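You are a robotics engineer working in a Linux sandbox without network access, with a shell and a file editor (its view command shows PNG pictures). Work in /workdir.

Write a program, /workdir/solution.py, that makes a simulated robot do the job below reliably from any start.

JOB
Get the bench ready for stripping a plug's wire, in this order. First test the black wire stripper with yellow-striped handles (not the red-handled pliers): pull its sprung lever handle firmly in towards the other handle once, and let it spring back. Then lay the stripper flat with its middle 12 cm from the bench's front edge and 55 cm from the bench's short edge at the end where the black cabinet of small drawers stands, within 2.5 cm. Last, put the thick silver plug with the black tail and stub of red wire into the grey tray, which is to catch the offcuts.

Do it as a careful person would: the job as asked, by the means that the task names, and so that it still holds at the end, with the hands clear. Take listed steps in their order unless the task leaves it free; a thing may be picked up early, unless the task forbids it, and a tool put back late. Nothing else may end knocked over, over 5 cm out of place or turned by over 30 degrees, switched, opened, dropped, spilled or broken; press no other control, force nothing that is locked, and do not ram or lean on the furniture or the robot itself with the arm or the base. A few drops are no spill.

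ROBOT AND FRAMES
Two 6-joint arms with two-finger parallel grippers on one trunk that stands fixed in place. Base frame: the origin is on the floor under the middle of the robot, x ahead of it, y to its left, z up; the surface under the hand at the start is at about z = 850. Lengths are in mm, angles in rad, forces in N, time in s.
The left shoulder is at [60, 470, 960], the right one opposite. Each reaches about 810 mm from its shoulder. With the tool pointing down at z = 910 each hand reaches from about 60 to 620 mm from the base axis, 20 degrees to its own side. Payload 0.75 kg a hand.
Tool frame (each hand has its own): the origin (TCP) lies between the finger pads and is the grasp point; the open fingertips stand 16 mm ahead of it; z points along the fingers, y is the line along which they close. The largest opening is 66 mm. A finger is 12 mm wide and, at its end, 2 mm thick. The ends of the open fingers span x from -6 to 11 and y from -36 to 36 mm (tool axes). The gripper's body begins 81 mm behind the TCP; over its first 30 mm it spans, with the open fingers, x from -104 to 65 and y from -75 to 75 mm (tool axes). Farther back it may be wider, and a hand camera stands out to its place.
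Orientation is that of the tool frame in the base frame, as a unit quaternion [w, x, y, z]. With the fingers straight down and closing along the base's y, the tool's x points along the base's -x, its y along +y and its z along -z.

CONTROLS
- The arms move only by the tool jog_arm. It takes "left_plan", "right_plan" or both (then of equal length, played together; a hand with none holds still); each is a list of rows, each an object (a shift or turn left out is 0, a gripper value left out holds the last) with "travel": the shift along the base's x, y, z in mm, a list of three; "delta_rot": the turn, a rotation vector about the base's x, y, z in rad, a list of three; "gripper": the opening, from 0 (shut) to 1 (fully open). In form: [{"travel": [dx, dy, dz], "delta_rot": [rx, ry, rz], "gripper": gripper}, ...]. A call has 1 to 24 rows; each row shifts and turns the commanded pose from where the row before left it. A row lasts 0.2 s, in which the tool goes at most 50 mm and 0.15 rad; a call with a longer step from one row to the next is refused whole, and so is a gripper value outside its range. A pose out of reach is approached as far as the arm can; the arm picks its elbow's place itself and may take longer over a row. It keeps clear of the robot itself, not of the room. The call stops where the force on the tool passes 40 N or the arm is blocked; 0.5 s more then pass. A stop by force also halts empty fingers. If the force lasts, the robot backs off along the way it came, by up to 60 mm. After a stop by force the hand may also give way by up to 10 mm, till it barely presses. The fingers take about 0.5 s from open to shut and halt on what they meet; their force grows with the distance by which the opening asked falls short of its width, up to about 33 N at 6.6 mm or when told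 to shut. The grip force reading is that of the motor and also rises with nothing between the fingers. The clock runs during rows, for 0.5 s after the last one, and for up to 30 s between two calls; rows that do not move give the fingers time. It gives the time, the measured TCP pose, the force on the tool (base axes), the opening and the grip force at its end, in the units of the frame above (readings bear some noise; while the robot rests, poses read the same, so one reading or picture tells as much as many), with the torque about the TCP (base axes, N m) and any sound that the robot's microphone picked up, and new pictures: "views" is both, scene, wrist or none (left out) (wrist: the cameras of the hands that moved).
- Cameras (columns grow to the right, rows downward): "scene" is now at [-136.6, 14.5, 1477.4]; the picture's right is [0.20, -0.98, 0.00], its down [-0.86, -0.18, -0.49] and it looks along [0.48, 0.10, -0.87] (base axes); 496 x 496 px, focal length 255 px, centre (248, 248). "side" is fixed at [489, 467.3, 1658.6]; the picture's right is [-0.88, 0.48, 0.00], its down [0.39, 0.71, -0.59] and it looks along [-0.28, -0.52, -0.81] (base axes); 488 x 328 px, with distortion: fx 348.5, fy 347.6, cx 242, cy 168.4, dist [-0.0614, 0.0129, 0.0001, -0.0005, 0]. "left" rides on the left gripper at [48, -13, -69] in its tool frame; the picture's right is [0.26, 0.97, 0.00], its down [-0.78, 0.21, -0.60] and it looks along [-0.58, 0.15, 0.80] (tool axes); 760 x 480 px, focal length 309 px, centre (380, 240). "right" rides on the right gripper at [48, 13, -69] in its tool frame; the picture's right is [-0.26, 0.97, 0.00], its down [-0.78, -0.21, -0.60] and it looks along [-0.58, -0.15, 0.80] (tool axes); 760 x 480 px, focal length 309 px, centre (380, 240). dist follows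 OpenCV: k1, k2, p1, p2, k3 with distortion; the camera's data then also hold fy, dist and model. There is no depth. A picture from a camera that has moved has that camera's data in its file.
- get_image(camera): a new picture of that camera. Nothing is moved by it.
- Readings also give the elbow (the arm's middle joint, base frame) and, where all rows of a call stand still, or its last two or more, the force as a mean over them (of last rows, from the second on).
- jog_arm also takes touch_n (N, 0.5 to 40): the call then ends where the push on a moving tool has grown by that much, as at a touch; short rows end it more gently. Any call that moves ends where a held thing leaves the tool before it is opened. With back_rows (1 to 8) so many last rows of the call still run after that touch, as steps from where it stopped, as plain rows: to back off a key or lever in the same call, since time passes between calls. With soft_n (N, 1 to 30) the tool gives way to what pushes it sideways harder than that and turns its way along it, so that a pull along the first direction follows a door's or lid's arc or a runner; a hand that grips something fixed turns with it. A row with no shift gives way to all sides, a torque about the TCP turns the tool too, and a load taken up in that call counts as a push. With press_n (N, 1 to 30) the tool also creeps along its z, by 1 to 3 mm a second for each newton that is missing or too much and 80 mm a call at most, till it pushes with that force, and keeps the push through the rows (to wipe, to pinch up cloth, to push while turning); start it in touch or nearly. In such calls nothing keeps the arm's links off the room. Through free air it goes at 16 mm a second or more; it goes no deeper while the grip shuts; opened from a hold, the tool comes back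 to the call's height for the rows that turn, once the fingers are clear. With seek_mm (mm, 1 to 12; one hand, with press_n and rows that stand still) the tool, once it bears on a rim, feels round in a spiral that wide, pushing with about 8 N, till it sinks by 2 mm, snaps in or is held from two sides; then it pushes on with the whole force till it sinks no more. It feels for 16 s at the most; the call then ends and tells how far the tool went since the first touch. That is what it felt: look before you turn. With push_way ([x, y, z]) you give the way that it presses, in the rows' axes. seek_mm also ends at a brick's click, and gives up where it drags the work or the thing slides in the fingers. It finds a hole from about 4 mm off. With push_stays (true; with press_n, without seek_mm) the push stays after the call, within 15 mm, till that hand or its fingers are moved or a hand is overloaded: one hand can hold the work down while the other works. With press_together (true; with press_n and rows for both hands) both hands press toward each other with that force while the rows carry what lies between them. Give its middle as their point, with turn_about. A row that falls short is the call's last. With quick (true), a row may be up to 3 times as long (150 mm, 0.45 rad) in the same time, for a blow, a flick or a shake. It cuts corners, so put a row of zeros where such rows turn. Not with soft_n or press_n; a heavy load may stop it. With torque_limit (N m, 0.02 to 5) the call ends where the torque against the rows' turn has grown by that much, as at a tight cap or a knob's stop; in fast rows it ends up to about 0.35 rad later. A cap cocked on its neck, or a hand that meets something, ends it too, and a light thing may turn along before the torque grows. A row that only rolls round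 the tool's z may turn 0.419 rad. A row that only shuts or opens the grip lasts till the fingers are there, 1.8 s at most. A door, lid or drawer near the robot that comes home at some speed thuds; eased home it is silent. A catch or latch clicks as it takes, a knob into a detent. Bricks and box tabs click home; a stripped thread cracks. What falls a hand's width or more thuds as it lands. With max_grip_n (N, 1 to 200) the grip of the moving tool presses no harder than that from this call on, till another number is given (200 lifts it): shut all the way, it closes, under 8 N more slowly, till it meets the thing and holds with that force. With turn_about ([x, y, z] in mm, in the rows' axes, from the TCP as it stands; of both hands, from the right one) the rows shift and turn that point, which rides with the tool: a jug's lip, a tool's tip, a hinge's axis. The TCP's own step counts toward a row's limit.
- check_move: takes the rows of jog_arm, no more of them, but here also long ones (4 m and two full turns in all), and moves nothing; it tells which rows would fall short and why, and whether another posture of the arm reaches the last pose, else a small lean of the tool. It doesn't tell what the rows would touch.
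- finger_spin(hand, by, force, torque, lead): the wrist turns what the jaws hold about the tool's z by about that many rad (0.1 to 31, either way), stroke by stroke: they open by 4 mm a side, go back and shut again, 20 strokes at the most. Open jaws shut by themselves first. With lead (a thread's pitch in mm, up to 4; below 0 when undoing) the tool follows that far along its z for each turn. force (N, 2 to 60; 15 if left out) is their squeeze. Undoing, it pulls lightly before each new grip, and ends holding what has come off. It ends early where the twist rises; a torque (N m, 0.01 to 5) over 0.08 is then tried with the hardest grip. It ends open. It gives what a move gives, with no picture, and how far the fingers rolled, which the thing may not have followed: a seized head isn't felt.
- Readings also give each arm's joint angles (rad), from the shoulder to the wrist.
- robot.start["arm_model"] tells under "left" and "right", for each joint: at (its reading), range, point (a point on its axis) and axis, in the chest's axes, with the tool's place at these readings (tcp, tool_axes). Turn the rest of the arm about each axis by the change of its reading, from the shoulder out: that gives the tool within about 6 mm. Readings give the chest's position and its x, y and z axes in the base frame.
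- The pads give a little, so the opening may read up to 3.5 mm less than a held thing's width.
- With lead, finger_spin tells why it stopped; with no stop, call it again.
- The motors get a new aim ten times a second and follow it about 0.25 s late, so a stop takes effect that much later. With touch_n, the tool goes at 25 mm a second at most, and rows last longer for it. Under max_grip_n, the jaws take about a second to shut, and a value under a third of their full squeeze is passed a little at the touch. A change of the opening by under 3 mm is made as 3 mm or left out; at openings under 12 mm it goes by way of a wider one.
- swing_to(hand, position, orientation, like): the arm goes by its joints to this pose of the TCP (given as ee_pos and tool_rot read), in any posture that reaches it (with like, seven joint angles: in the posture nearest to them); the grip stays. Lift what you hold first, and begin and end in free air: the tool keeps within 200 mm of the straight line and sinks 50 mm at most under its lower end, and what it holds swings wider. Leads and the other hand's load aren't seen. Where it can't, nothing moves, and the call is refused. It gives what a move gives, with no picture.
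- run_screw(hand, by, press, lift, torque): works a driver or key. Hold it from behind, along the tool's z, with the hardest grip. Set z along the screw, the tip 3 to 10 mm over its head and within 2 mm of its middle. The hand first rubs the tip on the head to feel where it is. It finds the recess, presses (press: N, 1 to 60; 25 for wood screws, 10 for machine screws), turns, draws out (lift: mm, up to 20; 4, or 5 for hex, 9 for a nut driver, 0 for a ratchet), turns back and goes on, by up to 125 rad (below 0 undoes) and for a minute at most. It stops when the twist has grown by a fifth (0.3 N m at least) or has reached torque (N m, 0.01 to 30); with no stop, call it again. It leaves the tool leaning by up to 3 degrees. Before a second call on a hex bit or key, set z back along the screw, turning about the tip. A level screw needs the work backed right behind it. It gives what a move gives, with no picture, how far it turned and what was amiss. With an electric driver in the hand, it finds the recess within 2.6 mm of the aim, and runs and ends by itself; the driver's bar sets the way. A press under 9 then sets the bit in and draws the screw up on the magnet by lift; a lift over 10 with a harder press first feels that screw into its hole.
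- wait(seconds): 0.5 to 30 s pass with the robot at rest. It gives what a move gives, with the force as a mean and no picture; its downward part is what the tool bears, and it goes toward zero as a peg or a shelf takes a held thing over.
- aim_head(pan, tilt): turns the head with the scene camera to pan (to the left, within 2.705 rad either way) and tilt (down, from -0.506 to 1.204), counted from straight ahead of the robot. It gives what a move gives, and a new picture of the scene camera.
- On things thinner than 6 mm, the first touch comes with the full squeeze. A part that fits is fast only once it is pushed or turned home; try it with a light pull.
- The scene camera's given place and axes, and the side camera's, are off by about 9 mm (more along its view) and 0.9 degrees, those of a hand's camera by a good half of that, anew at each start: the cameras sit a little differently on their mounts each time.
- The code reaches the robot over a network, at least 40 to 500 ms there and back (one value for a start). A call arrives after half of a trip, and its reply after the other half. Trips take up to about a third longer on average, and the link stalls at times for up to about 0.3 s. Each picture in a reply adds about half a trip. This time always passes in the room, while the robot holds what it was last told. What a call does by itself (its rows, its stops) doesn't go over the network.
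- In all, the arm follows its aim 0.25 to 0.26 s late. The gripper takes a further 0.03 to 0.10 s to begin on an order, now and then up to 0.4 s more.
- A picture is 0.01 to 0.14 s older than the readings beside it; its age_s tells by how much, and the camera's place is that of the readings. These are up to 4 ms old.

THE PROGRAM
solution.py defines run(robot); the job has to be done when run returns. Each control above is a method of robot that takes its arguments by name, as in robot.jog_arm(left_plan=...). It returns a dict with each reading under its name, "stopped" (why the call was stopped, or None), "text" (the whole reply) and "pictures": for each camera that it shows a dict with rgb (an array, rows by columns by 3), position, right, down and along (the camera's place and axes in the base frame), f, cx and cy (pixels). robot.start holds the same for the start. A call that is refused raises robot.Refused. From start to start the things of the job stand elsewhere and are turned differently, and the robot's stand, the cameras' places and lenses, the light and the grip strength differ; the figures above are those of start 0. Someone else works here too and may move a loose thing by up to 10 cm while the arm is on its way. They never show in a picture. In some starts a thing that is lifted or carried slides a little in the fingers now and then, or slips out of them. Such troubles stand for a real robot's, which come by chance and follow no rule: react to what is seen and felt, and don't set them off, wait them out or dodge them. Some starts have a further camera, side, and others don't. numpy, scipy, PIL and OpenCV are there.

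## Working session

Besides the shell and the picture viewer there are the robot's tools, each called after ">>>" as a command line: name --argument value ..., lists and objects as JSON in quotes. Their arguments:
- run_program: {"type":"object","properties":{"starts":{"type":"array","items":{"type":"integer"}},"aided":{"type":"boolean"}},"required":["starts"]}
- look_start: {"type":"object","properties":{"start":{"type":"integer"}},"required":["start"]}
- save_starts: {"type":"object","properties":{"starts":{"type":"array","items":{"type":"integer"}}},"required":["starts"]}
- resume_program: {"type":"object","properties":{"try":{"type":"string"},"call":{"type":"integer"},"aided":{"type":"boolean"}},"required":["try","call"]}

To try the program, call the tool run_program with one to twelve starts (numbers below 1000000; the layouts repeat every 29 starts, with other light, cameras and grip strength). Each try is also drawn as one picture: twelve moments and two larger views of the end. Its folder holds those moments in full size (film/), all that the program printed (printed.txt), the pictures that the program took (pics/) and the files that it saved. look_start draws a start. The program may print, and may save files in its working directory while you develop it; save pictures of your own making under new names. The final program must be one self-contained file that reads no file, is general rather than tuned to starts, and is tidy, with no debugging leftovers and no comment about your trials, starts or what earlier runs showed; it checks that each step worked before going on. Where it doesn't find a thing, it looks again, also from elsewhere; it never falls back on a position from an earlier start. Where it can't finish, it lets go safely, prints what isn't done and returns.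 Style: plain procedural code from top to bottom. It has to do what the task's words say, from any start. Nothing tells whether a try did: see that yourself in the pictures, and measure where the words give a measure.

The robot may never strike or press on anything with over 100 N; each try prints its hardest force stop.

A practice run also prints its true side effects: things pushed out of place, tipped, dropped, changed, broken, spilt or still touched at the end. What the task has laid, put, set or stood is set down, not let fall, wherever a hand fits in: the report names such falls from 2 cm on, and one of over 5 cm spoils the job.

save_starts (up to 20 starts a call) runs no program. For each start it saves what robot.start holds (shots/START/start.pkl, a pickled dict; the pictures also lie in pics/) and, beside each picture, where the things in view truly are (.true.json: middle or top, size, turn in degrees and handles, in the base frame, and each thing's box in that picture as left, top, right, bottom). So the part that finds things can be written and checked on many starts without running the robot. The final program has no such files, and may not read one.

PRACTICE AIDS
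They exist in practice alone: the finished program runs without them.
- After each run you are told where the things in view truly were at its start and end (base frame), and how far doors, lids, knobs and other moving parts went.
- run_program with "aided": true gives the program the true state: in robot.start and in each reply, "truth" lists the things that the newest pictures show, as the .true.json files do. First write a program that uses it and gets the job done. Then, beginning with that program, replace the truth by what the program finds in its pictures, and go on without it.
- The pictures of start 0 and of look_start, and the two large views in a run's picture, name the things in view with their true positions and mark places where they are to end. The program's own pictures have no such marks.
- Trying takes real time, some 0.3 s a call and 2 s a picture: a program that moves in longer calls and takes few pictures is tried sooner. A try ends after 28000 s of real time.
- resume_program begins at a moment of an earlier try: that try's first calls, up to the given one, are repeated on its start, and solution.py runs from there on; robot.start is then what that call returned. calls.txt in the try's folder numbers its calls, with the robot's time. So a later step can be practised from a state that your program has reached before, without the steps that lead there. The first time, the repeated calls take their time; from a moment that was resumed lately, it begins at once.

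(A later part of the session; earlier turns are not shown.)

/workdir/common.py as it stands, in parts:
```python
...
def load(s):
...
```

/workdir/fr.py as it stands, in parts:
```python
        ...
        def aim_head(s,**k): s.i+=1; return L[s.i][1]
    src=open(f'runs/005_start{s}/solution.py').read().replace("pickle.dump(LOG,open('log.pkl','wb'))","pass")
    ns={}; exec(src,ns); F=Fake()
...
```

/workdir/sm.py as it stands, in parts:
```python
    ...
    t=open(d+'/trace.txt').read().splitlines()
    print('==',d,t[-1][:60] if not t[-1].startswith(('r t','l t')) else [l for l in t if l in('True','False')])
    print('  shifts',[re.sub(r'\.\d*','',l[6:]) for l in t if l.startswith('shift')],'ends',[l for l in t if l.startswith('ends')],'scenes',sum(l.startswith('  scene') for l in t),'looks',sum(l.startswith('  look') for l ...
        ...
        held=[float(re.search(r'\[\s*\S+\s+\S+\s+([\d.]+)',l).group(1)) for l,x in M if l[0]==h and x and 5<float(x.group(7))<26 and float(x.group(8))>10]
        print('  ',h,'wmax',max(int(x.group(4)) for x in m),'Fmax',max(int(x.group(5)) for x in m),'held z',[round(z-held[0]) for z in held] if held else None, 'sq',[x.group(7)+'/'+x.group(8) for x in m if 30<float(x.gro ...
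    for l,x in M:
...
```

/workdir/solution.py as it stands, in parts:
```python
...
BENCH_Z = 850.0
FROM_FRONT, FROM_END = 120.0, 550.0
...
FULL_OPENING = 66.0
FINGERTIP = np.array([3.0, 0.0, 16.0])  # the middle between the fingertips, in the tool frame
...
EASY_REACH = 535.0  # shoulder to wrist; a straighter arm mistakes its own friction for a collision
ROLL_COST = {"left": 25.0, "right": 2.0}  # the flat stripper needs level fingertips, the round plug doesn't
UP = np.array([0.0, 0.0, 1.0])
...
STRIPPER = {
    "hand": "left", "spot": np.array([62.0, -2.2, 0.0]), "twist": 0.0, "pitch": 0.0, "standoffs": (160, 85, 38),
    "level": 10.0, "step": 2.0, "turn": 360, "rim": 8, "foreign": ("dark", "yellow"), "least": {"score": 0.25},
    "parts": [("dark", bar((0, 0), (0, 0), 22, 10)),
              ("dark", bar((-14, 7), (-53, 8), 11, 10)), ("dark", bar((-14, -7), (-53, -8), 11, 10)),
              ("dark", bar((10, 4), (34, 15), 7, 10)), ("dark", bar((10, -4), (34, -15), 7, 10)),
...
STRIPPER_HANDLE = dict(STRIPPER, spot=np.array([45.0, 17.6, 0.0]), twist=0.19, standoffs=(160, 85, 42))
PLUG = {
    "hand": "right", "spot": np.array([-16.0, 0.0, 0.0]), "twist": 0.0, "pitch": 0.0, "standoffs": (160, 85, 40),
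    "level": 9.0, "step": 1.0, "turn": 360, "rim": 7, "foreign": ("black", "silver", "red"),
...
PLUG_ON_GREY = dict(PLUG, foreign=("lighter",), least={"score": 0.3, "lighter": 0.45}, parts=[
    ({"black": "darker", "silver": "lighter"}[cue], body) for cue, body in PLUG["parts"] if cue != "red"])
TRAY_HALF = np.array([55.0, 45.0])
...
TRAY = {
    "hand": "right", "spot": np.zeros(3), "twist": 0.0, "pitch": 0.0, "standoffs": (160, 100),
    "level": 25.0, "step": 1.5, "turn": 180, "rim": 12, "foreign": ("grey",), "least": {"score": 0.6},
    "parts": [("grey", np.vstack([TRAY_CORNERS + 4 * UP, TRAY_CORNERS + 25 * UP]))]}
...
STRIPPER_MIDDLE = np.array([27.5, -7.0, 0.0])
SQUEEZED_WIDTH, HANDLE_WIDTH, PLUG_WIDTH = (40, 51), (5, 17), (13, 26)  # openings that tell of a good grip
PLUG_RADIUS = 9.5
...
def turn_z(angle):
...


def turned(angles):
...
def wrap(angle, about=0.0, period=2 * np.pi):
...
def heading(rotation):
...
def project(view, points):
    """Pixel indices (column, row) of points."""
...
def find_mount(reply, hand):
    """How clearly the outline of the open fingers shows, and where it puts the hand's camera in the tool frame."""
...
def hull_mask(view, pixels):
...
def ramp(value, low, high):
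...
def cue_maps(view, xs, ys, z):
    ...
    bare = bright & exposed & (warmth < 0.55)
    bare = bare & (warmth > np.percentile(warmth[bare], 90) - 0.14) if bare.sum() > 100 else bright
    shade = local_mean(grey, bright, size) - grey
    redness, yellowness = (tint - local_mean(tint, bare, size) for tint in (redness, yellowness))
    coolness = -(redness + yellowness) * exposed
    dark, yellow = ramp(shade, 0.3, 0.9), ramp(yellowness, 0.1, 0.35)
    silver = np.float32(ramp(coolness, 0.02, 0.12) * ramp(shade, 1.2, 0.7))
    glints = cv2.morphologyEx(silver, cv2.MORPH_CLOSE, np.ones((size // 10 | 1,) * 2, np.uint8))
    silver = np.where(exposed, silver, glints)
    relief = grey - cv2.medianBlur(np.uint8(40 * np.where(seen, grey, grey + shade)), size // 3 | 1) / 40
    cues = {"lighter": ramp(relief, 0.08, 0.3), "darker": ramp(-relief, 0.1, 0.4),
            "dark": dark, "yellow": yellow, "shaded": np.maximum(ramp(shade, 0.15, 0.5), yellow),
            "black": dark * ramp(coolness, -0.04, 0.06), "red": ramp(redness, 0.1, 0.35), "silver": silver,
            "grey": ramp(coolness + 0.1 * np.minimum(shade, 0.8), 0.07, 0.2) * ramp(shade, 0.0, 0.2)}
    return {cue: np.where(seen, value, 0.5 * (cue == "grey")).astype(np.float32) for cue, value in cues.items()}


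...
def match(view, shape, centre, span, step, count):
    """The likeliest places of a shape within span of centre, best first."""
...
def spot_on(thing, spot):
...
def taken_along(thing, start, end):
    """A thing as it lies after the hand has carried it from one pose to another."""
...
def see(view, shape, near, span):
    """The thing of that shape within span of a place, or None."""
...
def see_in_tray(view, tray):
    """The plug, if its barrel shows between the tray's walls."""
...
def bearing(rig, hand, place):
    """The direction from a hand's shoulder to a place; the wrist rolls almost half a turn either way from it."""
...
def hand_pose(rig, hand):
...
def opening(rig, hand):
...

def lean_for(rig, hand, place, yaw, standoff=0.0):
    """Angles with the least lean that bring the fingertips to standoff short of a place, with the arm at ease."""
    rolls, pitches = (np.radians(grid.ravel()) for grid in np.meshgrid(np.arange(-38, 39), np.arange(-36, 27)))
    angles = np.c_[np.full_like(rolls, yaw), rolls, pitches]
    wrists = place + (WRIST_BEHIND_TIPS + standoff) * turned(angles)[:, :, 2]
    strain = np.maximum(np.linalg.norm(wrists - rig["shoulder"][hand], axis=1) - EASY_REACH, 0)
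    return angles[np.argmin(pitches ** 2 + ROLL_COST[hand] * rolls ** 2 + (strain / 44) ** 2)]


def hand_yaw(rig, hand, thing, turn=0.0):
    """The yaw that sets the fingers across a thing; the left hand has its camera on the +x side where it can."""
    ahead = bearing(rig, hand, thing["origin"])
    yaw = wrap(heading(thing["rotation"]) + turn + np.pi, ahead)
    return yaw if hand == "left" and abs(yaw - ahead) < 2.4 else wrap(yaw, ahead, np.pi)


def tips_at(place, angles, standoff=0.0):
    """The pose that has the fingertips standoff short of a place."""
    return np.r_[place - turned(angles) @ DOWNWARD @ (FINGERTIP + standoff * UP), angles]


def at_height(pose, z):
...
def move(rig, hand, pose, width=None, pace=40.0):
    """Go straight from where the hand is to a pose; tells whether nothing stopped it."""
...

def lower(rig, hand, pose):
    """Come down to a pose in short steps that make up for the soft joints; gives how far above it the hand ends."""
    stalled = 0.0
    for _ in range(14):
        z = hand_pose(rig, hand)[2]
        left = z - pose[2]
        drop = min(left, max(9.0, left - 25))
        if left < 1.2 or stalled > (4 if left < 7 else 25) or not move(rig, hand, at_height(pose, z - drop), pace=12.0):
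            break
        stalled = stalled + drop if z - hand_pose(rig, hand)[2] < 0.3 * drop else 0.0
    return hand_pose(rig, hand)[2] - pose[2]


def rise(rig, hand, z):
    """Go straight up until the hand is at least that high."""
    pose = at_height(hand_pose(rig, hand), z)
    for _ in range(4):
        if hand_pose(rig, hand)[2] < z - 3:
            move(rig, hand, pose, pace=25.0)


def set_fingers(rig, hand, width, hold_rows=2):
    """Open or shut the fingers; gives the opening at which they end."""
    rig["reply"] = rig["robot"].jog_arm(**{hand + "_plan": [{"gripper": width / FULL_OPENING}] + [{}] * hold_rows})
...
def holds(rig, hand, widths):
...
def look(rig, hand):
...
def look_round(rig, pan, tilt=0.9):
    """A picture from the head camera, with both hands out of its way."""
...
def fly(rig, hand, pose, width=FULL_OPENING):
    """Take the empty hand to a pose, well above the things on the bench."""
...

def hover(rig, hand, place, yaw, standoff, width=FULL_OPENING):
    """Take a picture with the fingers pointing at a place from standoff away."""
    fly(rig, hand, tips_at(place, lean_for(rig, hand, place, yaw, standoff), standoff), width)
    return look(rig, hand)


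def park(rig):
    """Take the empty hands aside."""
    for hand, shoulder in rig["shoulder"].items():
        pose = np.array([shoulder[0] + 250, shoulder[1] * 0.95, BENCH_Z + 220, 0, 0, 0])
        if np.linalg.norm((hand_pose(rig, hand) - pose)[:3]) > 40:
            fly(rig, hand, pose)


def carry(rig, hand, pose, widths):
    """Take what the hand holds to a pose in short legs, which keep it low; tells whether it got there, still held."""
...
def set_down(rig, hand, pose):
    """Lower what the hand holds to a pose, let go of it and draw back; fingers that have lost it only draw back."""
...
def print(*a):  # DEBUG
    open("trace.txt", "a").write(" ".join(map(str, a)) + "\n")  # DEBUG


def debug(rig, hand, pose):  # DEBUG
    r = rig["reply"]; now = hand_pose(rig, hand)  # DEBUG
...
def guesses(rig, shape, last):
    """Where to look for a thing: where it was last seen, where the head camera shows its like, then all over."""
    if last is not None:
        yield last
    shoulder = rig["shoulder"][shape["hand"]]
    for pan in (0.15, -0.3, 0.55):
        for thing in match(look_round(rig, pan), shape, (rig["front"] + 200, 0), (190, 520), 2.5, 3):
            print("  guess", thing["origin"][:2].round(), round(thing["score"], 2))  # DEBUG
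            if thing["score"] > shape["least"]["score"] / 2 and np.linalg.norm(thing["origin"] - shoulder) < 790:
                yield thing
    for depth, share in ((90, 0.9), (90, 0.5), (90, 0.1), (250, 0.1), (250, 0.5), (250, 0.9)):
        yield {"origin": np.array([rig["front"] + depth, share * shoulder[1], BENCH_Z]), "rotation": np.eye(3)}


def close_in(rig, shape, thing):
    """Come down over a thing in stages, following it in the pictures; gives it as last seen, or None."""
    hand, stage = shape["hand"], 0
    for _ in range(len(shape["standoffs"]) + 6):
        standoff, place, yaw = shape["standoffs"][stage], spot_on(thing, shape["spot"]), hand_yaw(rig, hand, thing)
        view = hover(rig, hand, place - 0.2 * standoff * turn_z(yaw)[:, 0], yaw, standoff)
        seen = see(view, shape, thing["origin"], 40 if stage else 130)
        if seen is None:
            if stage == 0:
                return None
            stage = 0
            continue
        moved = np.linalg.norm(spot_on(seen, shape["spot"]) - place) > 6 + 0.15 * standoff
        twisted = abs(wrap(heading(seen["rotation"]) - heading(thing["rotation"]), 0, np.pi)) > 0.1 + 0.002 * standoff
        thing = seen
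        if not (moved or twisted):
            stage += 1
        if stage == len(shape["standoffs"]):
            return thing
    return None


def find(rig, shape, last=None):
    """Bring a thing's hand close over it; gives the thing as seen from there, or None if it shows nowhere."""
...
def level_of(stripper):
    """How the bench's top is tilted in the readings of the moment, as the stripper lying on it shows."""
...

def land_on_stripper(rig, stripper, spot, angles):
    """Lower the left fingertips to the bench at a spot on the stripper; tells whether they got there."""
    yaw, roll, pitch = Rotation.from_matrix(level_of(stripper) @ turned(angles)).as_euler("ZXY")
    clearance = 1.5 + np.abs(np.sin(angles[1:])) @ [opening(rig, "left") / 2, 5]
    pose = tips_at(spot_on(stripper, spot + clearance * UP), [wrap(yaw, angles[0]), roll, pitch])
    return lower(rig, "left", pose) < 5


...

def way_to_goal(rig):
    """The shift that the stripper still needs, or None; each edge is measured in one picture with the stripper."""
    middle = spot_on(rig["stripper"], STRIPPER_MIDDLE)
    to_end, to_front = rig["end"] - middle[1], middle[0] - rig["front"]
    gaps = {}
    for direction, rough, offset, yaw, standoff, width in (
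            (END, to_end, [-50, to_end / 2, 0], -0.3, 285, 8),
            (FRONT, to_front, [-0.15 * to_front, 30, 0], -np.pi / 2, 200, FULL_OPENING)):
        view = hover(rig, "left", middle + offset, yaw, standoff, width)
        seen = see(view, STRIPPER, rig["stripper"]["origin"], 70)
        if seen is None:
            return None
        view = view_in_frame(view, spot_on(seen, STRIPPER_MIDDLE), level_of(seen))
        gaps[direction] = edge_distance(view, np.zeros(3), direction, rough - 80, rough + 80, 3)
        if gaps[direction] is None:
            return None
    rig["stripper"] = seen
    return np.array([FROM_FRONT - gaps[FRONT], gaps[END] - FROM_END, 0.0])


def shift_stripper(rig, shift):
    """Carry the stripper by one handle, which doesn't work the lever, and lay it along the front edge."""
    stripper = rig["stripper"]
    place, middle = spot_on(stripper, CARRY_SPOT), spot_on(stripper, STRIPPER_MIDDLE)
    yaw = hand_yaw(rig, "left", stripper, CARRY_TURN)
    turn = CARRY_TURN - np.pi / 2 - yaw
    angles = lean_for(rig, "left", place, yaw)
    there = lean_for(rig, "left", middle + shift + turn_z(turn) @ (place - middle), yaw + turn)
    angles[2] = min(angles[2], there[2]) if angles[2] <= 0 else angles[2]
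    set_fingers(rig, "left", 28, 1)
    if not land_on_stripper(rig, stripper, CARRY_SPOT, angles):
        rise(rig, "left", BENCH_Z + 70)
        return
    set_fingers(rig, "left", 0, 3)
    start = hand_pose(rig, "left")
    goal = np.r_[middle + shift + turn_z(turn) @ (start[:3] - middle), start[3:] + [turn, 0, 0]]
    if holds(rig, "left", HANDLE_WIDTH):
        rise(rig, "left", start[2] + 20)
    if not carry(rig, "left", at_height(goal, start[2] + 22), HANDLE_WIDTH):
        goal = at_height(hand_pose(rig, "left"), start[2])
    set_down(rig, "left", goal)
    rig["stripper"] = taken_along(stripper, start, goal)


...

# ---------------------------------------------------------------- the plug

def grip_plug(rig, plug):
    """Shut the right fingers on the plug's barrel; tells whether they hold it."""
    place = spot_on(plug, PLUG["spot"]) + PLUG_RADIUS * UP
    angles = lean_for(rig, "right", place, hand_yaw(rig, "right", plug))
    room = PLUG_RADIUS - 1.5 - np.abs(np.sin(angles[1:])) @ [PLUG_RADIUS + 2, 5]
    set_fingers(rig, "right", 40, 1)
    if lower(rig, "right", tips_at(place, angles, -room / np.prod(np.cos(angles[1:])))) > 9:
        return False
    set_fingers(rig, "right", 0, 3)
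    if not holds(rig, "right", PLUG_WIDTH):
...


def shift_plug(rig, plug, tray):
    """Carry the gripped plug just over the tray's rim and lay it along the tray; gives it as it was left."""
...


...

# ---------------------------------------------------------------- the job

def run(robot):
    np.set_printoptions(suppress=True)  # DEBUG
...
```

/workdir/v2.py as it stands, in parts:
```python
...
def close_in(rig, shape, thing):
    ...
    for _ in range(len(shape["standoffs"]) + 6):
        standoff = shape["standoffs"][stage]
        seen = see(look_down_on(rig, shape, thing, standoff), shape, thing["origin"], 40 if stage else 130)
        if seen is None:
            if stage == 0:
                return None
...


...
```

```bash
cd /workdir && python - <<'E'
s=open('solution.py').read()
def rep(a,b,n=1):
    global s
    assert s.count(a)==n,(s.count(a),a)
    s=s.replace(a,b)
def between(a,b,new):
    global s
    i=s.index(a); j=s.index(b,i); s=s[:i]+new+s[j:]
rep('"least": {"score": 0.25},','"least": {"score": 0.22},')
rep('''    silver = np.where(exposed, silver, glints)
''','')
rep('''"red": ramp(redness, 0.1, 0.35), "silver": silver,
''','''"red": ramp(redness, 0.1, 0.35),
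            "silver": np.where(exposed, silver, glints),
''')
rep('''def lean_for(rig, hand, place, yaw, standoff=0.0):
    """Angles with the least lean that bring the fingertips to standoff short of a place, with the arm at ease."""''','''def lean_for(rig, hand, place, yaw, pitch=0.0, standoff=0.0):
    """The angles nearest to those wished that have the arm at ease with its fingertips standoff short of a place."""''')
rep("np.argmin(pitches ** 2 + ROLL_COST","np.argmin((pitches - pitch) ** 2 + ROLL_COST")
between('def hand_yaw(','def tips_at(','''def aim_at(rig, shape, thing, standoff=0.0):
    """A thing's spot, and the angles that set the fingers across it; the left camera goes to its +x side if it can."""
    hand, place = shape["hand"], spot_on(thing, shape["spot"])
    ahead = bearing(rig, hand, thing["origin"])
    yaw = wrap(heading(thing["rotation"]) + shape["twist"] + np.pi, ahead)
    if hand == "right" or abs(yaw - ahead) > 2.4:
        yaw = wrap(yaw, ahead, np.pi)
    return place, lean_for(rig, hand, place, yaw, shape["pitch"], standoff)


''')
between('def lower(','def rise(','''def lower(rig, hand, pose):
    """Come down to a pose in short steps that make up for the soft joints; gives how far above it the hand ends.

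    A hand that meets something takes back the way that it couldn't follow, so that it doesn't lean on it.
    """
    start, stalled = hand_pose(rig, hand), 0.0
    for _ in range(14):
        z = hand_pose(rig, hand)[2]
        left = z - pose[2]
        drop = min(left, max(9.0, left - 25))
        aside = (start - pose) * ramp(left - drop, 12, max(start[2] - pose[2], 13))
        if left < 1.2 or not move(rig, hand, at_height(pose + aside, z - drop), pace=12.0):
            break
        sunk = z - hand_pose(rig, hand)[2]
        stalled = stalled + drop if sunk < 0.3 * drop else 0.0
        if rig["reply"][hand + "_force"][2] > TOUCH_FORCE or stalled > (4 if left < 7 else 25):
            now = hand_pose(rig, hand)
            move(rig, hand, at_height(now, now[2] + max(stalled, drop - sunk, 1.5)))
            break
    return hand_pose(rig, hand)[2] - pose[2]


''')
rep('''ROLL_COST = {''','''TOUCH_FORCE = 10.5  # upward, in N; the joints' friction reads as less than this on the way down
ROLL_COST = {''')
between('def hover(','def park(','''def hover(rig, hand, place, angles, standoff, width=FULL_OPENING):
    """Take a picture with the fingers pointing at a place from standoff away."""
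    fly(rig, hand, tips_at(place, angles, standoff), width)
    return look(rig, hand)


''')
rep('''    for pan in (0.15, -0.3, 0.55):
        for thing in match(look_round(rig, pan), shape, (rig["front"] + 200, 0), (190, 520), 2.5, 3):''','''    for pan, count in ((0.15, 1), (0.0, 1), (-0.3, 3), (0.55, 3)):
        for thing in match(look_round(rig, pan), shape, (rig["front"] + 190, 0), (200, 520), 2.5, count):''')
rep('''        standoff, place, yaw = shape["standoffs"][stage], spot_on(thing, shape["spot"]), hand_yaw(rig, hand, thing)
        view = hover(rig, hand, place - 0.2 * standoff * turn_z(yaw)[:, 0], yaw, standoff)
''','''        standoff = shape["standoffs"][stage]
        place, angles = aim_at(rig, shape, thing, standoff)
        view = hover(rig, hand, place - 0.2 * standoff * turn_z(angles[0])[:, 0], angles, standoff)
''')
between('def land_on_stripper(','def way_to_goal(','''def land_on_stripper(rig, shape, stripper):
    """Lower the left fingertips to the bench at a spot on the stripper; tells whether they got there."""
    place, angles = aim_at(rig, shape, stripper)
    yaw, roll, pitch = Rotation.from_matrix(level_of(stripper) @ turned(angles)).as_euler("ZXY")
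    clearance = 1.5 + np.abs(np.sin(angles[1:])) @ [opening(rig, "left") / 2, 5]
    return lower(rig, "left", tips_at(place + clearance * UP, [wrap(yaw, angles[0]), roll, pitch])) < 7


def test_stripper(rig):
    """Squeeze the handles together once and see the lever spring back."""
    for _ in range(6):
        stripper = rig["stripper"] = find(rig, STRIPPER, rig["stripper"])
        if stripper is None:
            return False
        squeezed = False
        if land_on_stripper(rig, STRIPPER, stripper):
            seen = see(look(rig, "left"), STRIPPER, stripper["origin"], 20)
            if seen and np.linalg.norm((spot_on(seen, STRIPPER["spot"]) - spot_on(stripper, STRIPPER["spot"]))[:2]) < 9:
                set_fingers(rig, "left", 0, 6)
                squeezed = holds(rig, "left", SQUEEZED_WIDTH)
                set_fingers(rig, "left", FULL_OPENING, 3)
        rise(rig, "left", BENCH_Z + 70)
        if squeezed:
            # The stripper's outline fits only while its handles stand apart.
            rig["stripper"] = see(look(rig, "left"), STRIPPER, stripper["origin"], 30) or find(rig, STRIPPER, stripper)
            return rig["stripper"] is not None
    return False


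''')
rep('''        view = hover(rig, "left", middle + offset, yaw, standoff, width)
''','''        angles = lean_for(rig, "left", middle + offset, yaw, standoff=standoff)
        view = hover(rig, "left", middle + offset, angles, standoff, width)
''')
between('def shift_stripper(','# ---------------------------------------------------------------- the plug','''def shift_stripper(rig, handle, shift):
    """Carry the stripper by one handle, which doesn't work the lever, and lay it along the front edge."""
    stripper = rig["stripper"]
    set_fingers(rig, "left", 32, 1)
    if not land_on_stripper(rig, handle, stripper):
        rise(rig, "left", BENCH_Z + 70)
        return
    set_fingers(rig, "left", 0, 3)
    start, middle = hand_pose(rig, "left"), spot_on(stripper, STRIPPER_MIDDLE)
    turn = LAYING_YAW - start[3]
    goal = np.r_[middle + shift + turn_z(turn) @ (start[:3] - middle), LAYING_YAW, start[4:]]
    if holds(rig, "left", HANDLE_WIDTH):
        rise(rig, "left", start[2] + 20)
    if not carry(rig, "left", at_height(goal, start[2] + 22), HANDLE_WIDTH):
        goal = at_height(hand_pose(rig, "left"), start[2])
    set_down(rig, "left", goal)
    rig["stripper"] = taken_along(stripper, start, goal)


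def lay_stripper(rig, tolerance=9.0):
    """Measure where the stripper lies, and shift it until that is its place."""
    for attempt in range(12):
        shift = way_to_goal(rig)
        print("shift", shift)  # DEBUG
        if shift is not None and np.abs(shift).max() < max(tolerance, min(9 + attempt, 16)):
            return True
        # The hand takes hold with the lean that it will need at the goal, so that the stripper stays level.
        goal = {"origin": np.array([rig["front"] + FROM_FRONT, rig["end"] - FROM_END, BENCH_Z]),
                "rotation": turn_z(np.pi / 2)}
        place = spot_on(goal, STRIPPER_HANDLE["spot"] - STRIPPER_MIDDLE)
        handle = dict(STRIPPER_HANDLE, pitch=lean_for(rig, "left", place, LAYING_YAW)[2])
        measured = rig["stripper"]
        rig["stripper"] = find(rig, handle, measured)
        if rig["stripper"] is None:
            return False
        if shift is not None and np.linalg.norm(rig["stripper"]["origin"] - measured["origin"]) < 35:
            shift_stripper(rig, handle, shift)
    return False


''')
rep('''PLUG = {
''','''LAYING_YAW = STRIPPER_HANDLE["twist"] - np.pi / 2
PLUG = {
''')
between('def grip_plug(','    room =','''def grip_plug(rig, plug):
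    """Shut the right fingers on the plug's barrel; tells whether they hold it."""
    place, angles = aim_at(rig, PLUG, plug)
''')
rep('''tips_at(place, angles, -room / np.prod''','''tips_at(place + PLUG_RADIUS * UP, angles, -room / np.prod''')
between('def shift_plug(','# ---------------------------------------------------------------- the job','''def tray_under_hand(rig, tray, body):
    """The tray as it shows past the plug, whose body is given in the hand's axes; None if it is not in its place."""
    view, pose = look(rig, "right"), hand_pose(rig, "right")
    view["free"] *= 1 - hull_mask(view, project(view, pose[:3] + body @ turned(pose[3:]).T))
    seen = see(view, dict(TRAY, least={"score": 0.17}), tray["origin"], 45)
    return seen if seen and np.linalg.norm(seen["origin"] - tray["origin"]) < 25 else None


def shift_plug(rig, plug, tray):
    """Carry the gripped plug just over the tray's rim and lay it along the tray; gives it as it was left.

    If the tray has gone, the plug goes back to where it lay.
    """
    start = goal = hand_pose(rig, "right")
    body = spot_on(plug, np.vstack([part for _, part in PLUG["parts"]]) * [1.1, 1.4, 1])
    body, held = ((points - start[:3]) @ turned(start[3:]) for points in (body, plug["origin"] + PLUG_RADIUS * UP))
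    angles = np.array([aim_at(rig, TRAY, tray)[1][0], 0, start[5]])
    lookout = tips_at(tray["origin"] - 32 * turn_z(angles[0])[:, 0], angles)
    floor = BENCH_Z + PLUG_RADIUS + 2.5 - (turned(angles) @ held)[2]
    rise(rig, "right", start[2] + 36)
    tray = carry(rig, "right", at_height(lookout, floor + 35), PLUG_WIDTH) and tray_under_hand(rig, tray, body)
    if tray:
        angles[0] = wrap(heading(tray["rotation"]), angles[0], np.pi)
        goal = at_height(np.r_[tray["origin"] - turned(angles) @ held, angles], floor)
    if not carry(rig, "right", at_height(goal, floor + 35), PLUG_WIDTH):
        goal = at_height(hand_pose(rig, "right"), floor)
    set_down(rig, "right", goal)
    return taken_along(plug, start, goal)


def put_plug(rig):
    """Put the plug into the tray and see that all of it lies within."""
    tray = plug = None
    for _ in range(9):
        tray = find(rig, TRAY, tray)
        if tray is None:
            return False
        inside = plug and see_in_tray(look(rig, "right"), tray)
        if inside:
            ends = (spot_on(inside, np.outer((-36, 30), (1, 0, 0))) - tray["origin"]) @ tray["rotation"]
            print("ends", np.round(ends).tolist())  # DEBUG
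            if np.all(np.abs(ends)[:, :2] < TRAY_HALF):
                return True
        plug = inside and close_in(rig, PLUG_ON_GREY, inside) or find(rig, PLUG, plug)
        if plug is None:
            return False
        if grip_plug(rig, plug):
            plug = shift_plug(rig, plug, tray)
    return False


''')
s=s[:s.index('def run(robot):')]+'''def recheck_stripper(rig):
    """See that the stripper still lies at its place now that the plug beside it has been fetched."""
    park(rig)
    return lay_stripper(rig, tolerance=19.0)


def let_go(rig):
    """Set down whatever a hand still holds, and take both hands clear."""
    rig["reply"] = rig["robot"].wait(seconds=0.5)
    for hand, widths in (("left", HANDLE_WIDTH), ("right", PLUG_WIDTH)):
        pose = hand_pose(rig, hand)
        if holds(rig, hand, widths) and rig["reply"][hand + "_grasp_force"] > 10:
            set_down(rig, hand, at_height(pose, BENCH_Z + FINGERTIP[2] + 2))
        elif pose[2] < BENCH_Z + 40:
            set_fingers(rig, hand, min(opening(rig, hand) + 20, FULL_OPENING))
    park(rig)


def run(robot):
    np.set_printoptions(suppress=True)  # DEBUG
    start, hands = robot.start, ("left", "right")
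    rig = {"robot": robot, "reply": start, "stripper": None,
           "mount": {hand: find_mount(start, hand) for hand in hands},
           "shoulder": {hand: np.add(start["chest position"], start["arm_model"][hand]["point"][1]) for hand in hands}}
    steps = [(find_bench, "finding the bench's edges"), (test_stripper, "testing the stripper's lever"),
             (lay_stripper, "laying the stripper at its place"), (put_plug, "putting the plug into the tray"),
             (recheck_stripper, "checking the stripper's place at the end")]
    try:
        while steps and steps[0][0](rig):
            print("Done:", steps.pop(0)[1])
    except robot.Refused as refusal:
        print("The robot refused a call:", refusal)
    finally:  # DEBUG
        import pickle; pickle.dump(rig["log"], open("log.pkl", "wb"))  # DEBUG
    let_go(rig)
    for _, name in steps:
        print("Not done:", name)
'''
rep('''    open("trace.txt", "a").write(" ".join(map(str, a)) + "\\n")  # DEBUG
''','''    open("trace.txt", "a").write(" ".join(map(str, a)) + "\\n")  # DEBUG
    if str(a[0]).startswith(("Not", "The")): __import__("builtins").print(*a)  # DEBUG
''')
open('solution.py','w').write(s)
E
python -m pyflakes solution.py 2>/dev/null; python -c "import solution"; grep -n "hand_yaw\|CARRY_" solution.py
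cat > t20.py <<'E'
from common import *
import solution as S
R=[]
for s in range(29):
    d,T=load(s); st=T['workbench front strip_top']['top']; goal=np.array([st[0]-20,st[1]+350])
    if 'xlr plug' not in T: print(s,'no plug'); continue
    p=T['xlr plug']; a=np.radians(p['yaw']); P=np.array(p['centre'][:2])+np.outer(np.linspace(-38,38,20),[np.cos(a),np.sin(a)])
    B=np.vstack([b for _,b in S.STRIPPER['parts']])-S.STRIPPER_MIDDLE
    B=(B@S.turn_z(np.pi/2).T)[:,:2]+goal
    R.append((round(np.linalg.norm(P[:,None]-B[None],axis=2).min()-9),s,(np.array(p['centre'][:2])-goal).tolist(),p['yaw']))
for r in sorted(R)[:10]: print(r)
E
python t20.py
```

```text
(7, 6, [5.0, -132.0], -53.0)
(20, 3, [-24.0, -149.0], 65.0)
(21, 15, [-48.0, -132.0], 89.0)
(30, 9, [67.0, -112.0], 5.0)
(47, 19, [34.0, -134.0], 18.0)
(48, 4, [-73.0, -161.0], -138.0)
(52, 10, [-57.0, -168.0], 93.0)
(59, 27, [-10.0, -169.0], 29.0)
(70, 20, [-41.0, -163.0], 149.0)
(72, 22, [35.0, -170.0], 47.0)
```

```bash
cd /workdir && cat > t20.py <<'E'
from common import *
import solution as S
D=[load(s)[1] for s in range(29)]
for hd in (80,90,100,105,110,120):
  R=[]
  for s,T in enumerate(D):
    st=T['workbench front strip_top']['top']; goal=np.array([st[0]-20,st[1]+350])
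    p=T['xlr plug']; a=np.radians(p['yaw']); P=np.array(p['centre'][:2])+np.outer(np.linspace(-38,38,20),[np.cos(a),np.sin(a)])
    B=np.vstack([b for _,b in S.STRIPPER['parts']])-S.STRIPPER_MIDDLE
    B=(B@S.turn_z(np.radians(hd)).T)[:,:2]+goal
    R.append((round(np.linalg.norm(P[:,None]-B[None],axis=2).min()-9),s))
  print(hd,sorted(R)[:6])
E
python t20.py
```

```text
80 [(8, 6), (11, 15), (21, 3), (41, 9), (47, 4), (47, 10)]
90 [(7, 6), (20, 3), (21, 15), (30, 9), (47, 19), (48, 4)]
100 [(12, 6), (19, 3), (25, 9), (34, 15), (44, 19), (55, 4)]
105 [(17, 6), (21, 3), (24, 9), (41, 15), (43, 19), (56, 27)]
110 [(23, 6), (23, 9), (26, 3), (42, 19), (48, 15), (55, 18)]
120 [(24, 9), (36, 6), (37, 3), (42, 19), (48, 18), (55, 12)]
```

```bash
cd /workdir && python - <<'E'
s=open('solution.py').read()
def rep(a,b,n=1):
    global s
    assert s.count(a)==n,(s.count(a),a)
    s=s.replace(a,b)
rep('''LAYING_YAW = STRIPPER_HANDLE["twist"] - np.pi / 2
''','''LAYING_YAW = -1.08  # about the way in which the left arm reaches across the bench
''')
rep('''"rotation": turn_z(np.pi / 2)}''','''"rotation": turn_z(LAYING_YAW - STRIPPER_HANDLE["twist"] + np.pi)}''')
rep("and lay it along the front edge.","and lay it down shifted so far.")
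open('solution.py','w').write(s)
t=open('sm.py').read()
t=t.replace("""t[-1][:60] if not t[-1].startswith(('r t','l t')) else [l for l in t if l in('True','False')])""","""'OK' if any(l.startswith('Done: checking') for l in t) else [l for l in t if l.startswith(('Not','The'))][:2])""")
t=t.replace("""[round(z-held[0]) for z in held] if held else None""","""(round(max(held)-min(held)),len(held)) if held else None""").replace("l[:220]","l[:150]").replace("""re.sub(r'\\.\\d*','',l[6:])""","""re.sub(r' +',' ',re.sub(r'\\.\\d*','',l[6:]))""")
open('sm.py','w').write(t)
E
python -c "import solution"
```

```text
(no output)
```

>>> run_program --starts '[11,15,6,24,21,9]' --aided true

```text
start 11: the program ran to its end; ended at 167 s after 102 calls; force stops 0; side effects: none; picture: runs/009_start11/film.png
truly, at the start (base frame, mm): wire stripper lever middle [320.0, 199.0, 857.0], turned to -0.0 degrees (shut 0.0, open 11.0); wire stripper middle [341.0, 191.0, 856.0], turned -90.0 degrees; workbench front strip top [360.0, -350.0, 850.0], turned -90.0 degrees; xlr plug middle [294.0, -270.0, 858.0], turned -102.0 degrees; grey scrap tray top [400.0, -300.0, 851.0], turned -90.0 degrees; grey scrap tray middle [400.0, -300.0, 862.0], turned -90.0 degrees; usb plug middle [579.0, -229.0, 854.0], turned 52.0 degrees; mini usb plug middle [605.0, -313.0, 854.0], turned -16.0 degrees; small jack plug middle [608.0, -384.0, 855.0], turned -97.0 degrees; usb lead middle [644.0, -190.0, 853.0]; sprung tester contact middle [540.0, 205.0, 868.0], slid to -0.0 (shut 0.0, open 3.0); small clear bag middle [647.0, -246.0, 850.0], its own corners [[614.0, -199.0, 850.0], [617.0, -295.0, 850.0], [679.0, -294.0, 850.0], [676.0, -198.0, 850.0]], 100% lying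 open; pliers arm middle [627.0, -112.0, 854.0], turned to -0.0 degrees (shut 0.0, open 30.0); battery tester middle [560.0, 180.0, 861.0], turned -90.0 degrees; long-nose pliers middle [651.0, -96.0, 854.0], turned -90.0 degrees; soldering iron middle [661.0, -115.0, 871.0], turned 137.0 degrees
truly, at the end (base frame, mm): wire stripper lever middle [331.0, -1.0, 857.0], turned to -0.0 degrees (shut 0.0, open 11.0); wire stripper middle [353.0, 3.0, 856.0], turned -61.0 degrees; workbench front strip top [360.0, -350.0, 850.0], turned -90.0 degrees; xlr plug middle [404.0, -303.0, 860.0], turned -92.0 degrees; grey scrap tray top [404.0, -300.0, 851.0], turned -90.0 degrees; grey scrap tray middle [404.0, -300.0, 862.0], turned -90.0 degrees; sponge middle [550.0, 320.0, 866.0]; small jack plug middle [608.0, -384.0, 855.0], turned -97.0 degrees; new brass piezo disc middle [505.0, -680.0, 850.0], turned -90.0 degrees; mini usb plug middle [605.0, -313.0, 854.0], turned -16.0 degrees; usb plug middle [579.0, -229.0, 854.0], turned 52.0 degrees; green battery cell middle [665.0, 452.0, 859.0], turned 0.0 degrees; purple battery cell middle [665.0, 422.0, 859.0], turned 0.0 degrees; white battery cell middle [665.0, 392.0, 859.0], turned 0.0 degrees; blue parts tray middle [665.0, 410.0, 861.0], turned -90.0 degrees; battery tester middle [560.0, 180.0, 861.0], turned -90.0 degrees
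truly, parts that move: wire stripper lever turns from 0 (shut) to 11 (open) degrees: -0 at the start, -0 to 11 on the way, -0 at the end; sprung tester contact slides from 0 (shut) to 3 (open) mm: -0 at the start, -0 to -0 on the way, -0 at the end; pliers arm turns from 0 (shut) to 30 (open) degrees: -0 at the start, -0 to -0 on the way, -0 at the end; recorder record key slides from 0 (shut) to 1 (open) mm: -0 at the start, -0 to -0 on the way, -0 at the end; recorder power key slides from 0 (shut) to 1 (open) mm: -0 at the start, -0 to -0 on the way, -0 at the end; recorder file key slides from 0 (shut) to 1 (open) mm: -0 at the start, -0 to -0 on the way, -0 at the end; recorder gain minus key slides from 0 (shut) to 1 (open) mm: -0 at the start, -0 to -0 on the way, -0 at the end; recorder mark key slides from 0 (shut) to 1 (open) mm: -0 at the start, -0 to -0 on the way, -0 at the end

start 15: the program ran to its end; ended at 167 s after 110 calls; force stops 0; side effects: none; picture: runs/009_start15/film.png
truly, at the start (base frame, mm): wire stripper lever middle [395.0, 213.0, 857.0], turned to -0.0 degrees (shut 0.0, open 11.0); wire stripper middle [416.0, 205.0, 856.0], turned -90.0 degrees; workbench front strip top [410.0, -350.0, 850.0], turned -90.0 degrees; xlr plug middle [342.0, -132.0, 858.0], turned 89.0 degrees; grey scrap tray top [450.0, -300.0, 851.0], turned -90.0 degrees; grey scrap tray middle [450.0, -300.0, 862.0], turned -90.0 degrees; usb plug middle [629.0, -229.0, 854.0], turned 52.0 degrees; sprung tester contact middle [590.0, 205.0, 868.0], slid to -0.0 (shut 0.0, open 3.0); battery tester middle [610.0, 180.0, 861.0], turned -90.0 degrees; mini usb plug middle [655.0, -313.0, 854.0], turned -16.0 degrees; pliers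 arm middle [677.0, -112.0, 854.0], turned to -0.0 degrees (shut 0.0, open 30.0); usb lead middle [694.0, -190.0, 853.0]; sponge middle [600.0, 320.0, 866.0]; small clear bag middle [697.0, -247.0, 850.0], its own corners [[664.0, -199.0, 850.0], [667.0, -295.0, 850.0], [729.0, -294.0, 850.0], [726.0, -198.0, 850.0]], 100% lying open; long-nose pliers middle [701.0, -96.0, 854.0], turned -90.0 degrees; small jack plug middle [658.0, -384.0, 855.0], turned -97.0 degrees
truly, at the end (base frame, mm): wire stripper lever middle [374.0, -3.0, 857.0], turned to -0.0 degrees (shut 0.0, open 11.0); wire stripper middle [396.0, 1.0, 856.0], turned -60.0 degrees; workbench front strip top [410.0, -350.0, 850.0], turned -90.0 degrees; xlr plug middle [444.0, -295.0, 860.0], turned 85.0 degrees; grey scrap tray top [450.0, -300.0, 851.0], turned -90.0 degrees; grey scrap tray middle [450.0, -300.0, 862.0], turned -90.0 degrees; sponge middle [600.0, 320.0, 866.0]; new brass piezo disc middle [555.0, -680.0, 850.0], turned -90.0 degrees; small jack plug middle [658.0, -384.0, 855.0], turned -97.0 degrees; mini usb plug middle [655.0, -313.0, 854.0], turned -16.0 degrees; usb plug middle [629.0, -229.0, 854.0], turned 52.0 degrees; battery tester middle [610.0, 180.0, 861.0], turned -90.0 degrees
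truly, parts that move: wire stripper lever turns from 0 (shut) to 11 (open) degrees: -0 at the start, -0 to 11 on the way, -0 at the end; sprung tester contact slides from 0 (shut) to 3 (open) mm: -0 at the start, -0 to -0 on the way, -0 at the end; pliers arm turns from 0 (shut) to 30 (open) degrees: -0 at the start, -0 to -0 on the way, -0 at the end; recorder record key slides from 0 (shut) to 1 (open) mm: -0 at the start, -0 to -0 on the way, -0 at the end; recorder stop key slides from 0 (shut) to 1 (open) mm: -0 at the start, -0 to -0 on the way, -0 at the end; recorder power key slides from 0 (shut) to 1 (open) mm: -0 at the start, -0 to -0 on the way, -0 at the end; recorder file key slides from 0 (shut) to 1 (open) mm: -0 at the start, -0 to -0 on the way, -0 at the end; recorder gain minus key slides from 0 (shut) to 1 (open) mm: -0 at the start, -0 to -0 on the way, -0 at the end

start 6: the program ran to its end; ended at 148 s after 105 calls; force stops 0; side effects: none; picture: runs/009_start6/film.png
truly, at the start (base frame, mm): wire stripper lever middle [416.0, 321.0, 857.0], turned to -0.0 degrees (shut 0.0, open 11.0); wire stripper middle [437.0, 313.0, 856.0], turned -90.0 degrees; workbench front strip top [360.0, -250.0, 850.0], turned -90.0 degrees; xlr plug middle [345.0, -32.0, 858.0], turned -53.0 degrees; grey scrap tray top [400.0, -200.0, 851.0], turned -90.0 degrees; grey scrap tray middle [400.0, -200.0, 862.0], turned -90.0 degrees; sprung tester contact middle [540.0, 305.0, 868.0], slid to -0.0 (shut 0.0, open 3.0); battery tester middle [560.0, 280.0, 861.0], turned -90.0 degrees; usb plug middle [579.0, -129.0, 854.0], turned 52.0 degrees; pliers arm middle [627.0, -12.0, 854.0], turned to -0.0 degrees (shut 0.0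, open 30.0); sponge middle [550.0, 420.0, 866.0]; usb lead middle [644.0, -90.0, 853.0]; long-nose pliers middle [651.0, 4.0, 854.0], turned -90.0 degrees; mini usb plug middle [605.0, -213.0, 854.0], turned -16.0 degrees; small clear bag middle [647.0, -147.0, 850.0], its own corners [[614.0, -99.0, 850.0], [617.0, -195.0, 850.0], [679.0, -194.0, 850.0], [676.0, -98.0, 850.0]], 100% lying open; soldering iron middle [661.0, -15.0, 871.0], turned 137.0 degrees
truly, at the end (base frame, mm): wire stripper lever middle [318.0, 96.0, 857.0], turned to -0.0 degrees (shut 0.0, open 11.0); wire stripper middle [340.0, 99.0, 856.0], turned -62.0 degrees; workbench front strip top [360.0, -250.0, 850.0], turned -90.0 degrees; xlr plug middle [407.0, -202.0, 860.0], turned -95.0 degrees; grey scrap tray top [401.0, -200.0, 851.0], turned -90.0 degrees; sponge middle [550.0, 420.0, 866.0]; new brass piezo disc middle [505.0, -580.0, 850.0], turned -90.0 degrees; grey scrap tray middle [401.0, -200.0, 862.0], turned -90.0 degrees; battery tester middle [560.0, 280.0, 861.0], turned -90.0 degrees; brass tip cleaner middle [525.0, -710.0, 859.0], turned -90.0 degrees; small jack plug middle [608.0, -284.0, 855.0], turned -97.0 degrees; tip cleaner tray middle [525.0, -710.0, 854.0], turned -90.0 degrees; blue parts tray middle [665.0, 510.0, 861.0], turned -90.0 degrees; mini usb plug middle [605.0, -213.0, 854.0], turned -16.0 degrees; soldering iron cord middle [700.0, -462.0, 856.0]
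truly, parts that move: wire stripper lever turns from 0 (shut) to 11 (open) degrees: -0 at the start, -0 to 11 on the way, -0 at the end; sprung tester contact slides from 0 (shut) to 3 (open) mm: -0 at the start, -0 to -0 on the way, -0 at the end; pliers arm turns from 0 (shut) to 30 (open) degrees: -0 at the start, -0 to -0 on the way, -0 at the end; recorder record key slides from 0 (shut) to 1 (open) mm: -0 at the start, -0 to -0 on the way, -0 at the end; recorder power key slides from 0 (shut) to 1 (open) mm: -0 at the start, -0 to -0 on the way, -0 at the end; recorder file key slides from 0 (shut) to 1 (open) mm: -0 at the start, -0 to -0 on the way, -0 at the end; recorder gain minus key slides from 0 (shut) to 1 (open) mm: -0 at the start, -0 to -0 on the way, -0 at the end; recorder mark key slides from 0 (shut) to 1 (open) mm: -0 at the start, -0 to -0 on the way, -0 at the end

start 24: the program ran to its end; ended at 188 s after 139 calls; force stops 0; side effects: none; picture: runs/009_start24/film.png
truly, at the start (base frame, mm): wire stripper lever middle [297.0, 260.0, 857.0], turned to -0.0 degrees (shut 0.0, open 11.0); wire stripper middle [318.0, 252.0, 856.0], turned -90.0 degrees; workbench front strip top [410.0, -300.0, 850.0], turned -90.0 degrees; xlr plug middle [532.0, 8.0, 858.0], turned 80.0 degrees; grey scrap tray top [450.0, -250.0, 851.0], turned -90.0 degrees; grey scrap tray middle [450.0, -250.0, 862.0], turned -90.0 degrees; usb plug middle [629.0, -179.0, 854.0], turned 52.0 degrees; battery tester middle [610.0, 230.0, 861.0], turned -90.0 degrees
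truly, at the end (base frame, mm): wire stripper lever middle [368.0, 44.0, 857.0], turned to -0.0 degrees (shut 0.0, open 11.0); wire stripper middle [390.0, 47.0, 856.0], turned -64.0 degrees; workbench front strip top [410.0, -300.0, 850.0], turned -90.0 degrees; xlr plug middle [450.0, -240.0, 860.0], turned 88.0 degrees; grey scrap tray top [450.0, -250.0, 851.0], turned -90.0 degrees; grey scrap tray middle [450.0, -250.0, 862.0], turned -90.0 degrees; sponge middle [600.0, 370.0, 866.0]; new brass piezo disc middle [555.0, -630.0, 850.0], turned -90.0 degrees; small jack plug middle [658.0, -334.0, 855.0], turned -97.0 degrees; battery tester middle [610.0, 230.0, 861.0], turned -90.0 degrees; mini usb plug middle [655.0, -263.0, 854.0], turned -16.0 degrees
truly, parts that move: wire stripper lever turns from 0 (shut) to 11 (open) degrees: -0 at the start, -0 to 11 on the way, -0 at the end; sprung tester contact slides from 0 (shut) to 3 (open) mm: -0 at the start, -0 to -0 on the way, -0 at the end; pliers arm turns from 0 (shut) to 30 (open) degrees: -0 at the start, -0 to -0 on the way, -0 at the end; recorder record key slides from 0 (shut) to 1 (open) mm: -0 at the start, -0 to -0 on the way, -0 at the end; recorder stop key slides from 0 (shut) to 1 (open) mm: -0 at the start, -0 to -0 on the way, -0 at the end; recorder power key slides from 0 (shut) to 1 (open) mm: -0 at the start, -0 to -0 on the way, -0 at the end; recorder file key slides from 0 (shut) to 1 (open) mm: -0 at the start, -0 to -0 on the way, -0 at the end; recorder gain minus key slides from 0 (shut) to 1 (open) mm: -0 at the start, -0 to -0 on the way, -0 at the end

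start 21: the program ran to its end; ended at 235 s after 160 calls; force stops 0; side effects: none; picture: runs/009_start21/film.png
truly, at the start (base frame, mm): wire stripper lever middle [376.0, 249.0, 857.0], turned to -0.0 degrees (shut 0.0, open 11.0); wire stripper middle [397.0, 241.0, 856.0], turned -90.0 degrees; workbench front strip top [360.0, -300.0, 850.0], turned -90.0 degrees; xlr plug middle [475.0, -50.0, 858.0], turned -63.0 degrees; grey scrap tray top [400.0, -250.0, 851.0], turned -90.0 degrees; grey scrap tray middle [400.0, -250.0, 862.0], turned -90.0 degrees; sprung tester contact middle [540.0, 255.0, 868.0], slid to -0.0 (shut 0.0, open 3.0); sponge middle [550.0, 370.0, 866.0]; battery tester middle [560.0, 230.0, 861.0], turned -90.0 degrees; usb plug middle [579.0, -179.0, 854.0], turned 52.0 degrees; pliers arm middle [627.0, -62.0, 854.0], turned to -0.0 degrees (shut 0.0, open 30.0); mini usb plug middle [605.0, -263.0, 854.0], turned -16.0 degrees; usb lead middle [644.0, -140.0, 853.0]; small clear bag middle [647.0, -196.0, 850.0], its own corners [[614.0, -149.0, 850.0], [617.0, -245.0, 850.0], [679.0, -244.0, 850.0], [676.0, -148.0, 850.0]], 100% lying open; long-nose pliers middle [651.0, -46.0, 854.0], turned -90.0 degrees; white battery cell middle [665.0, 442.0, 859.0], turned 0.0 degrees
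truly, at the end (base frame, mm): wire stripper lever middle [322.0, 47.0, 857.0], turned to -0.0 degrees (shut 0.0, open 11.0); wire stripper middle [345.0, 51.0, 856.0], turned -61.0 degrees; workbench front strip top [360.0, -300.0, 850.0], turned -90.0 degrees; xlr plug middle [374.0, -257.0, 860.0], turned -90.0 degrees; grey scrap tray top [374.0, -257.0, 851.0], turned -89.0 degrees; grey scrap tray middle [374.0, -257.0, 862.0], turned -89.0 degrees; sponge middle [550.0, 370.0, 866.0]; new brass piezo disc middle [505.0, -630.0, 850.0], turned -90.0 degrees; sprung tester contact middle [540.0, 255.0, 868.0], slid to -0.0 (shut 0.0, open 3.0); small jack plug middle [608.0, -334.0, 855.0], turned -97.0 degrees; battery tester middle [560.0, 230.0, 861.0], turned -90.0 degrees; mini usb plug middle [605.0, -263.0, 854.0], turned -16.0 degrees; blue parts tray middle [665.0, 460.0, 861.0], turned -90.0 degrees; usb plug middle [579.0, -179.0, 854.0], turned 52.0 degrees; brass tip cleaner middle [525.0, -760.0, 859.0], turned -90.0 degrees; tip cleaner tray middle [525.0, -760.0, 854.0], turned -90.0 degrees
truly, parts that move: wire stripper lever turns from 0 (shut) to 11 (open) degrees: -0 at the start, -0 to 11 on the way, -0 at the end; sprung tester contact slides from 0 (shut) to 3 (open) mm: -0 at the start, -0 to -0 on the way, -0 at the end; pliers arm turns from 0 (shut) to 30 (open) degrees: -0 at the start, -0 to -0 on the way, -0 at the end; recorder power key slides from 0 (shut) to 1 (open) mm: -0 at the start, -0 to -0 on the way, -0 at the end; recorder file key slides from 0 (shut) to 1 (open) mm: -0 at the start, -0 to -0 on the way, -0 at the end; recorder gain minus key slides from 0 (shut) to 1 (open) mm: -0 at the start, -0 to -0 on the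 way, -0 at the end; recorder mark key slides from 0 (shut) to 1 (open) mm: -0 at the start, -0 to -0 on the way, -0 at the end; recorder gain plus key slides from 0 (shut) to 1 (open) mm: -0 at the start, -0 to -0 on the way, -0 at the end

start 9: the program ran to its end; ended at 234 s after 130 calls; force stops 0; side effects: none; picture: runs/009_start9/film.png
truly, at the start (base frame, mm): wire stripper lever middle [344.0, 251.0, 857.0], turned to -0.0 degrees (shut 0.0, open 11.0); wire stripper middle [365.0, 243.0, 856.0], turned -90.0 degrees; workbench front strip top [360.0, -300.0, 850.0], turned -90.0 degrees; xlr plug middle [407.0, -62.0, 858.0], turned 5.0 degrees; grey scrap tray top [400.0, -250.0, 851.0], turned -90.0 degrees; sprung tester contact middle [540.0, 255.0, 868.0], slid to -0.0 (shut 0.0, open 3.0); battery tester middle [560.0, 230.0, 861.0], turned -90.0 degrees; sponge middle [550.0, 370.0, 866.0]; grey scrap tray middle [400.0, -250.0, 862.0], turned -90.0 degrees; white battery cell middle [665.0, 442.0, 859.0], turned 0.0 degrees; usb plug middle [579.0, -179.0, 854.0], turned 52.0 degrees; blue parts tray middle [665.0, 460.0, 861.0], turned -90.0 degrees; pliers arm middle [627.0, -62.0, 854.0], turned to -0.0 degrees (shut 0.0, open 30.0); long-nose pliers middle [651.0, -46.0, 854.0], turned -90.0 degrees; usb lead middle [644.0, -140.0, 853.0]; mini usb plug middle [605.0, -263.0, 854.0], turned -16.0 degrees
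truly, at the end (base frame, mm): wire stripper lever middle [329.0, 49.0, 857.0], turned to -0.0 degrees (shut 0.0, open 11.0); wire stripper middle [351.0, 51.0, 856.0], turned -65.0 degrees; workbench front strip top [360.0, -300.0, 850.0], turned -90.0 degrees; xlr plug middle [382.0, -248.0, 860.0], turned 79.0 degrees; grey scrap tray top [400.0, -250.0, 851.0], turned -90.0 degrees; grey scrap tray middle [400.0, -250.0, 862.0], turned -90.0 degrees; sponge middle [550.0, 370.0, 866.0]; new brass piezo disc middle [505.0, -630.0, 850.0], turned -90.0 degrees; sprung tester contact middle [540.0, 255.0, 868.0], slid to -0.0 (shut 0.0, open 3.0); small jack plug middle [608.0, -334.0, 855.0], turned -97.0 degrees; battery tester middle [560.0, 230.0, 861.0], turned -90.0 degrees; blue parts tray middle [665.0, 460.0, 861.0], turned -90.0 degrees; brass tip cleaner middle [525.0, -760.0, 859.0], turned -90.0 degrees; tip cleaner tray middle [525.0, -760.0, 854.0], turned -90.0 degrees; soldering iron cord middle [700.0, -512.0, 856.0]
truly, parts that move: wire stripper lever turns from 0 (shut) to 11 (open) degrees: -0 at the start, -0 to 11 on the way, -0 at the end; sprung tester contact slides from 0 (shut) to 3 (open) mm: -0 at the start, -0 to -0 on the way, -0 at the end; pliers arm turns from 0 (shut) to 30 (open) degrees: -0 at the start, -0 to -0 on the way, -0 at the end; recorder power key slides from 0 (shut) to 1 (open) mm: -0 at the start, -0 to -0 on the way, -0 at the end; recorder file key slides from 0 (shut) to 1 (open) mm: -0 at the start, -0 to -0 on the way, -0 at the end; recorder gain minus key slides from 0 (shut) to 1 (open) mm: -0 at the start, -0 to -0 on the way, -0 at the end; recorder mark key slides from 0 (shut) to 1 (open) mm: -0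 at the start, -0 to -0 on the way, -0 at the end; recorder record key slides from 0 (shut) to 1 (open) mm: -0 at the start, -0 to -0 on the way, -0 at the end
```

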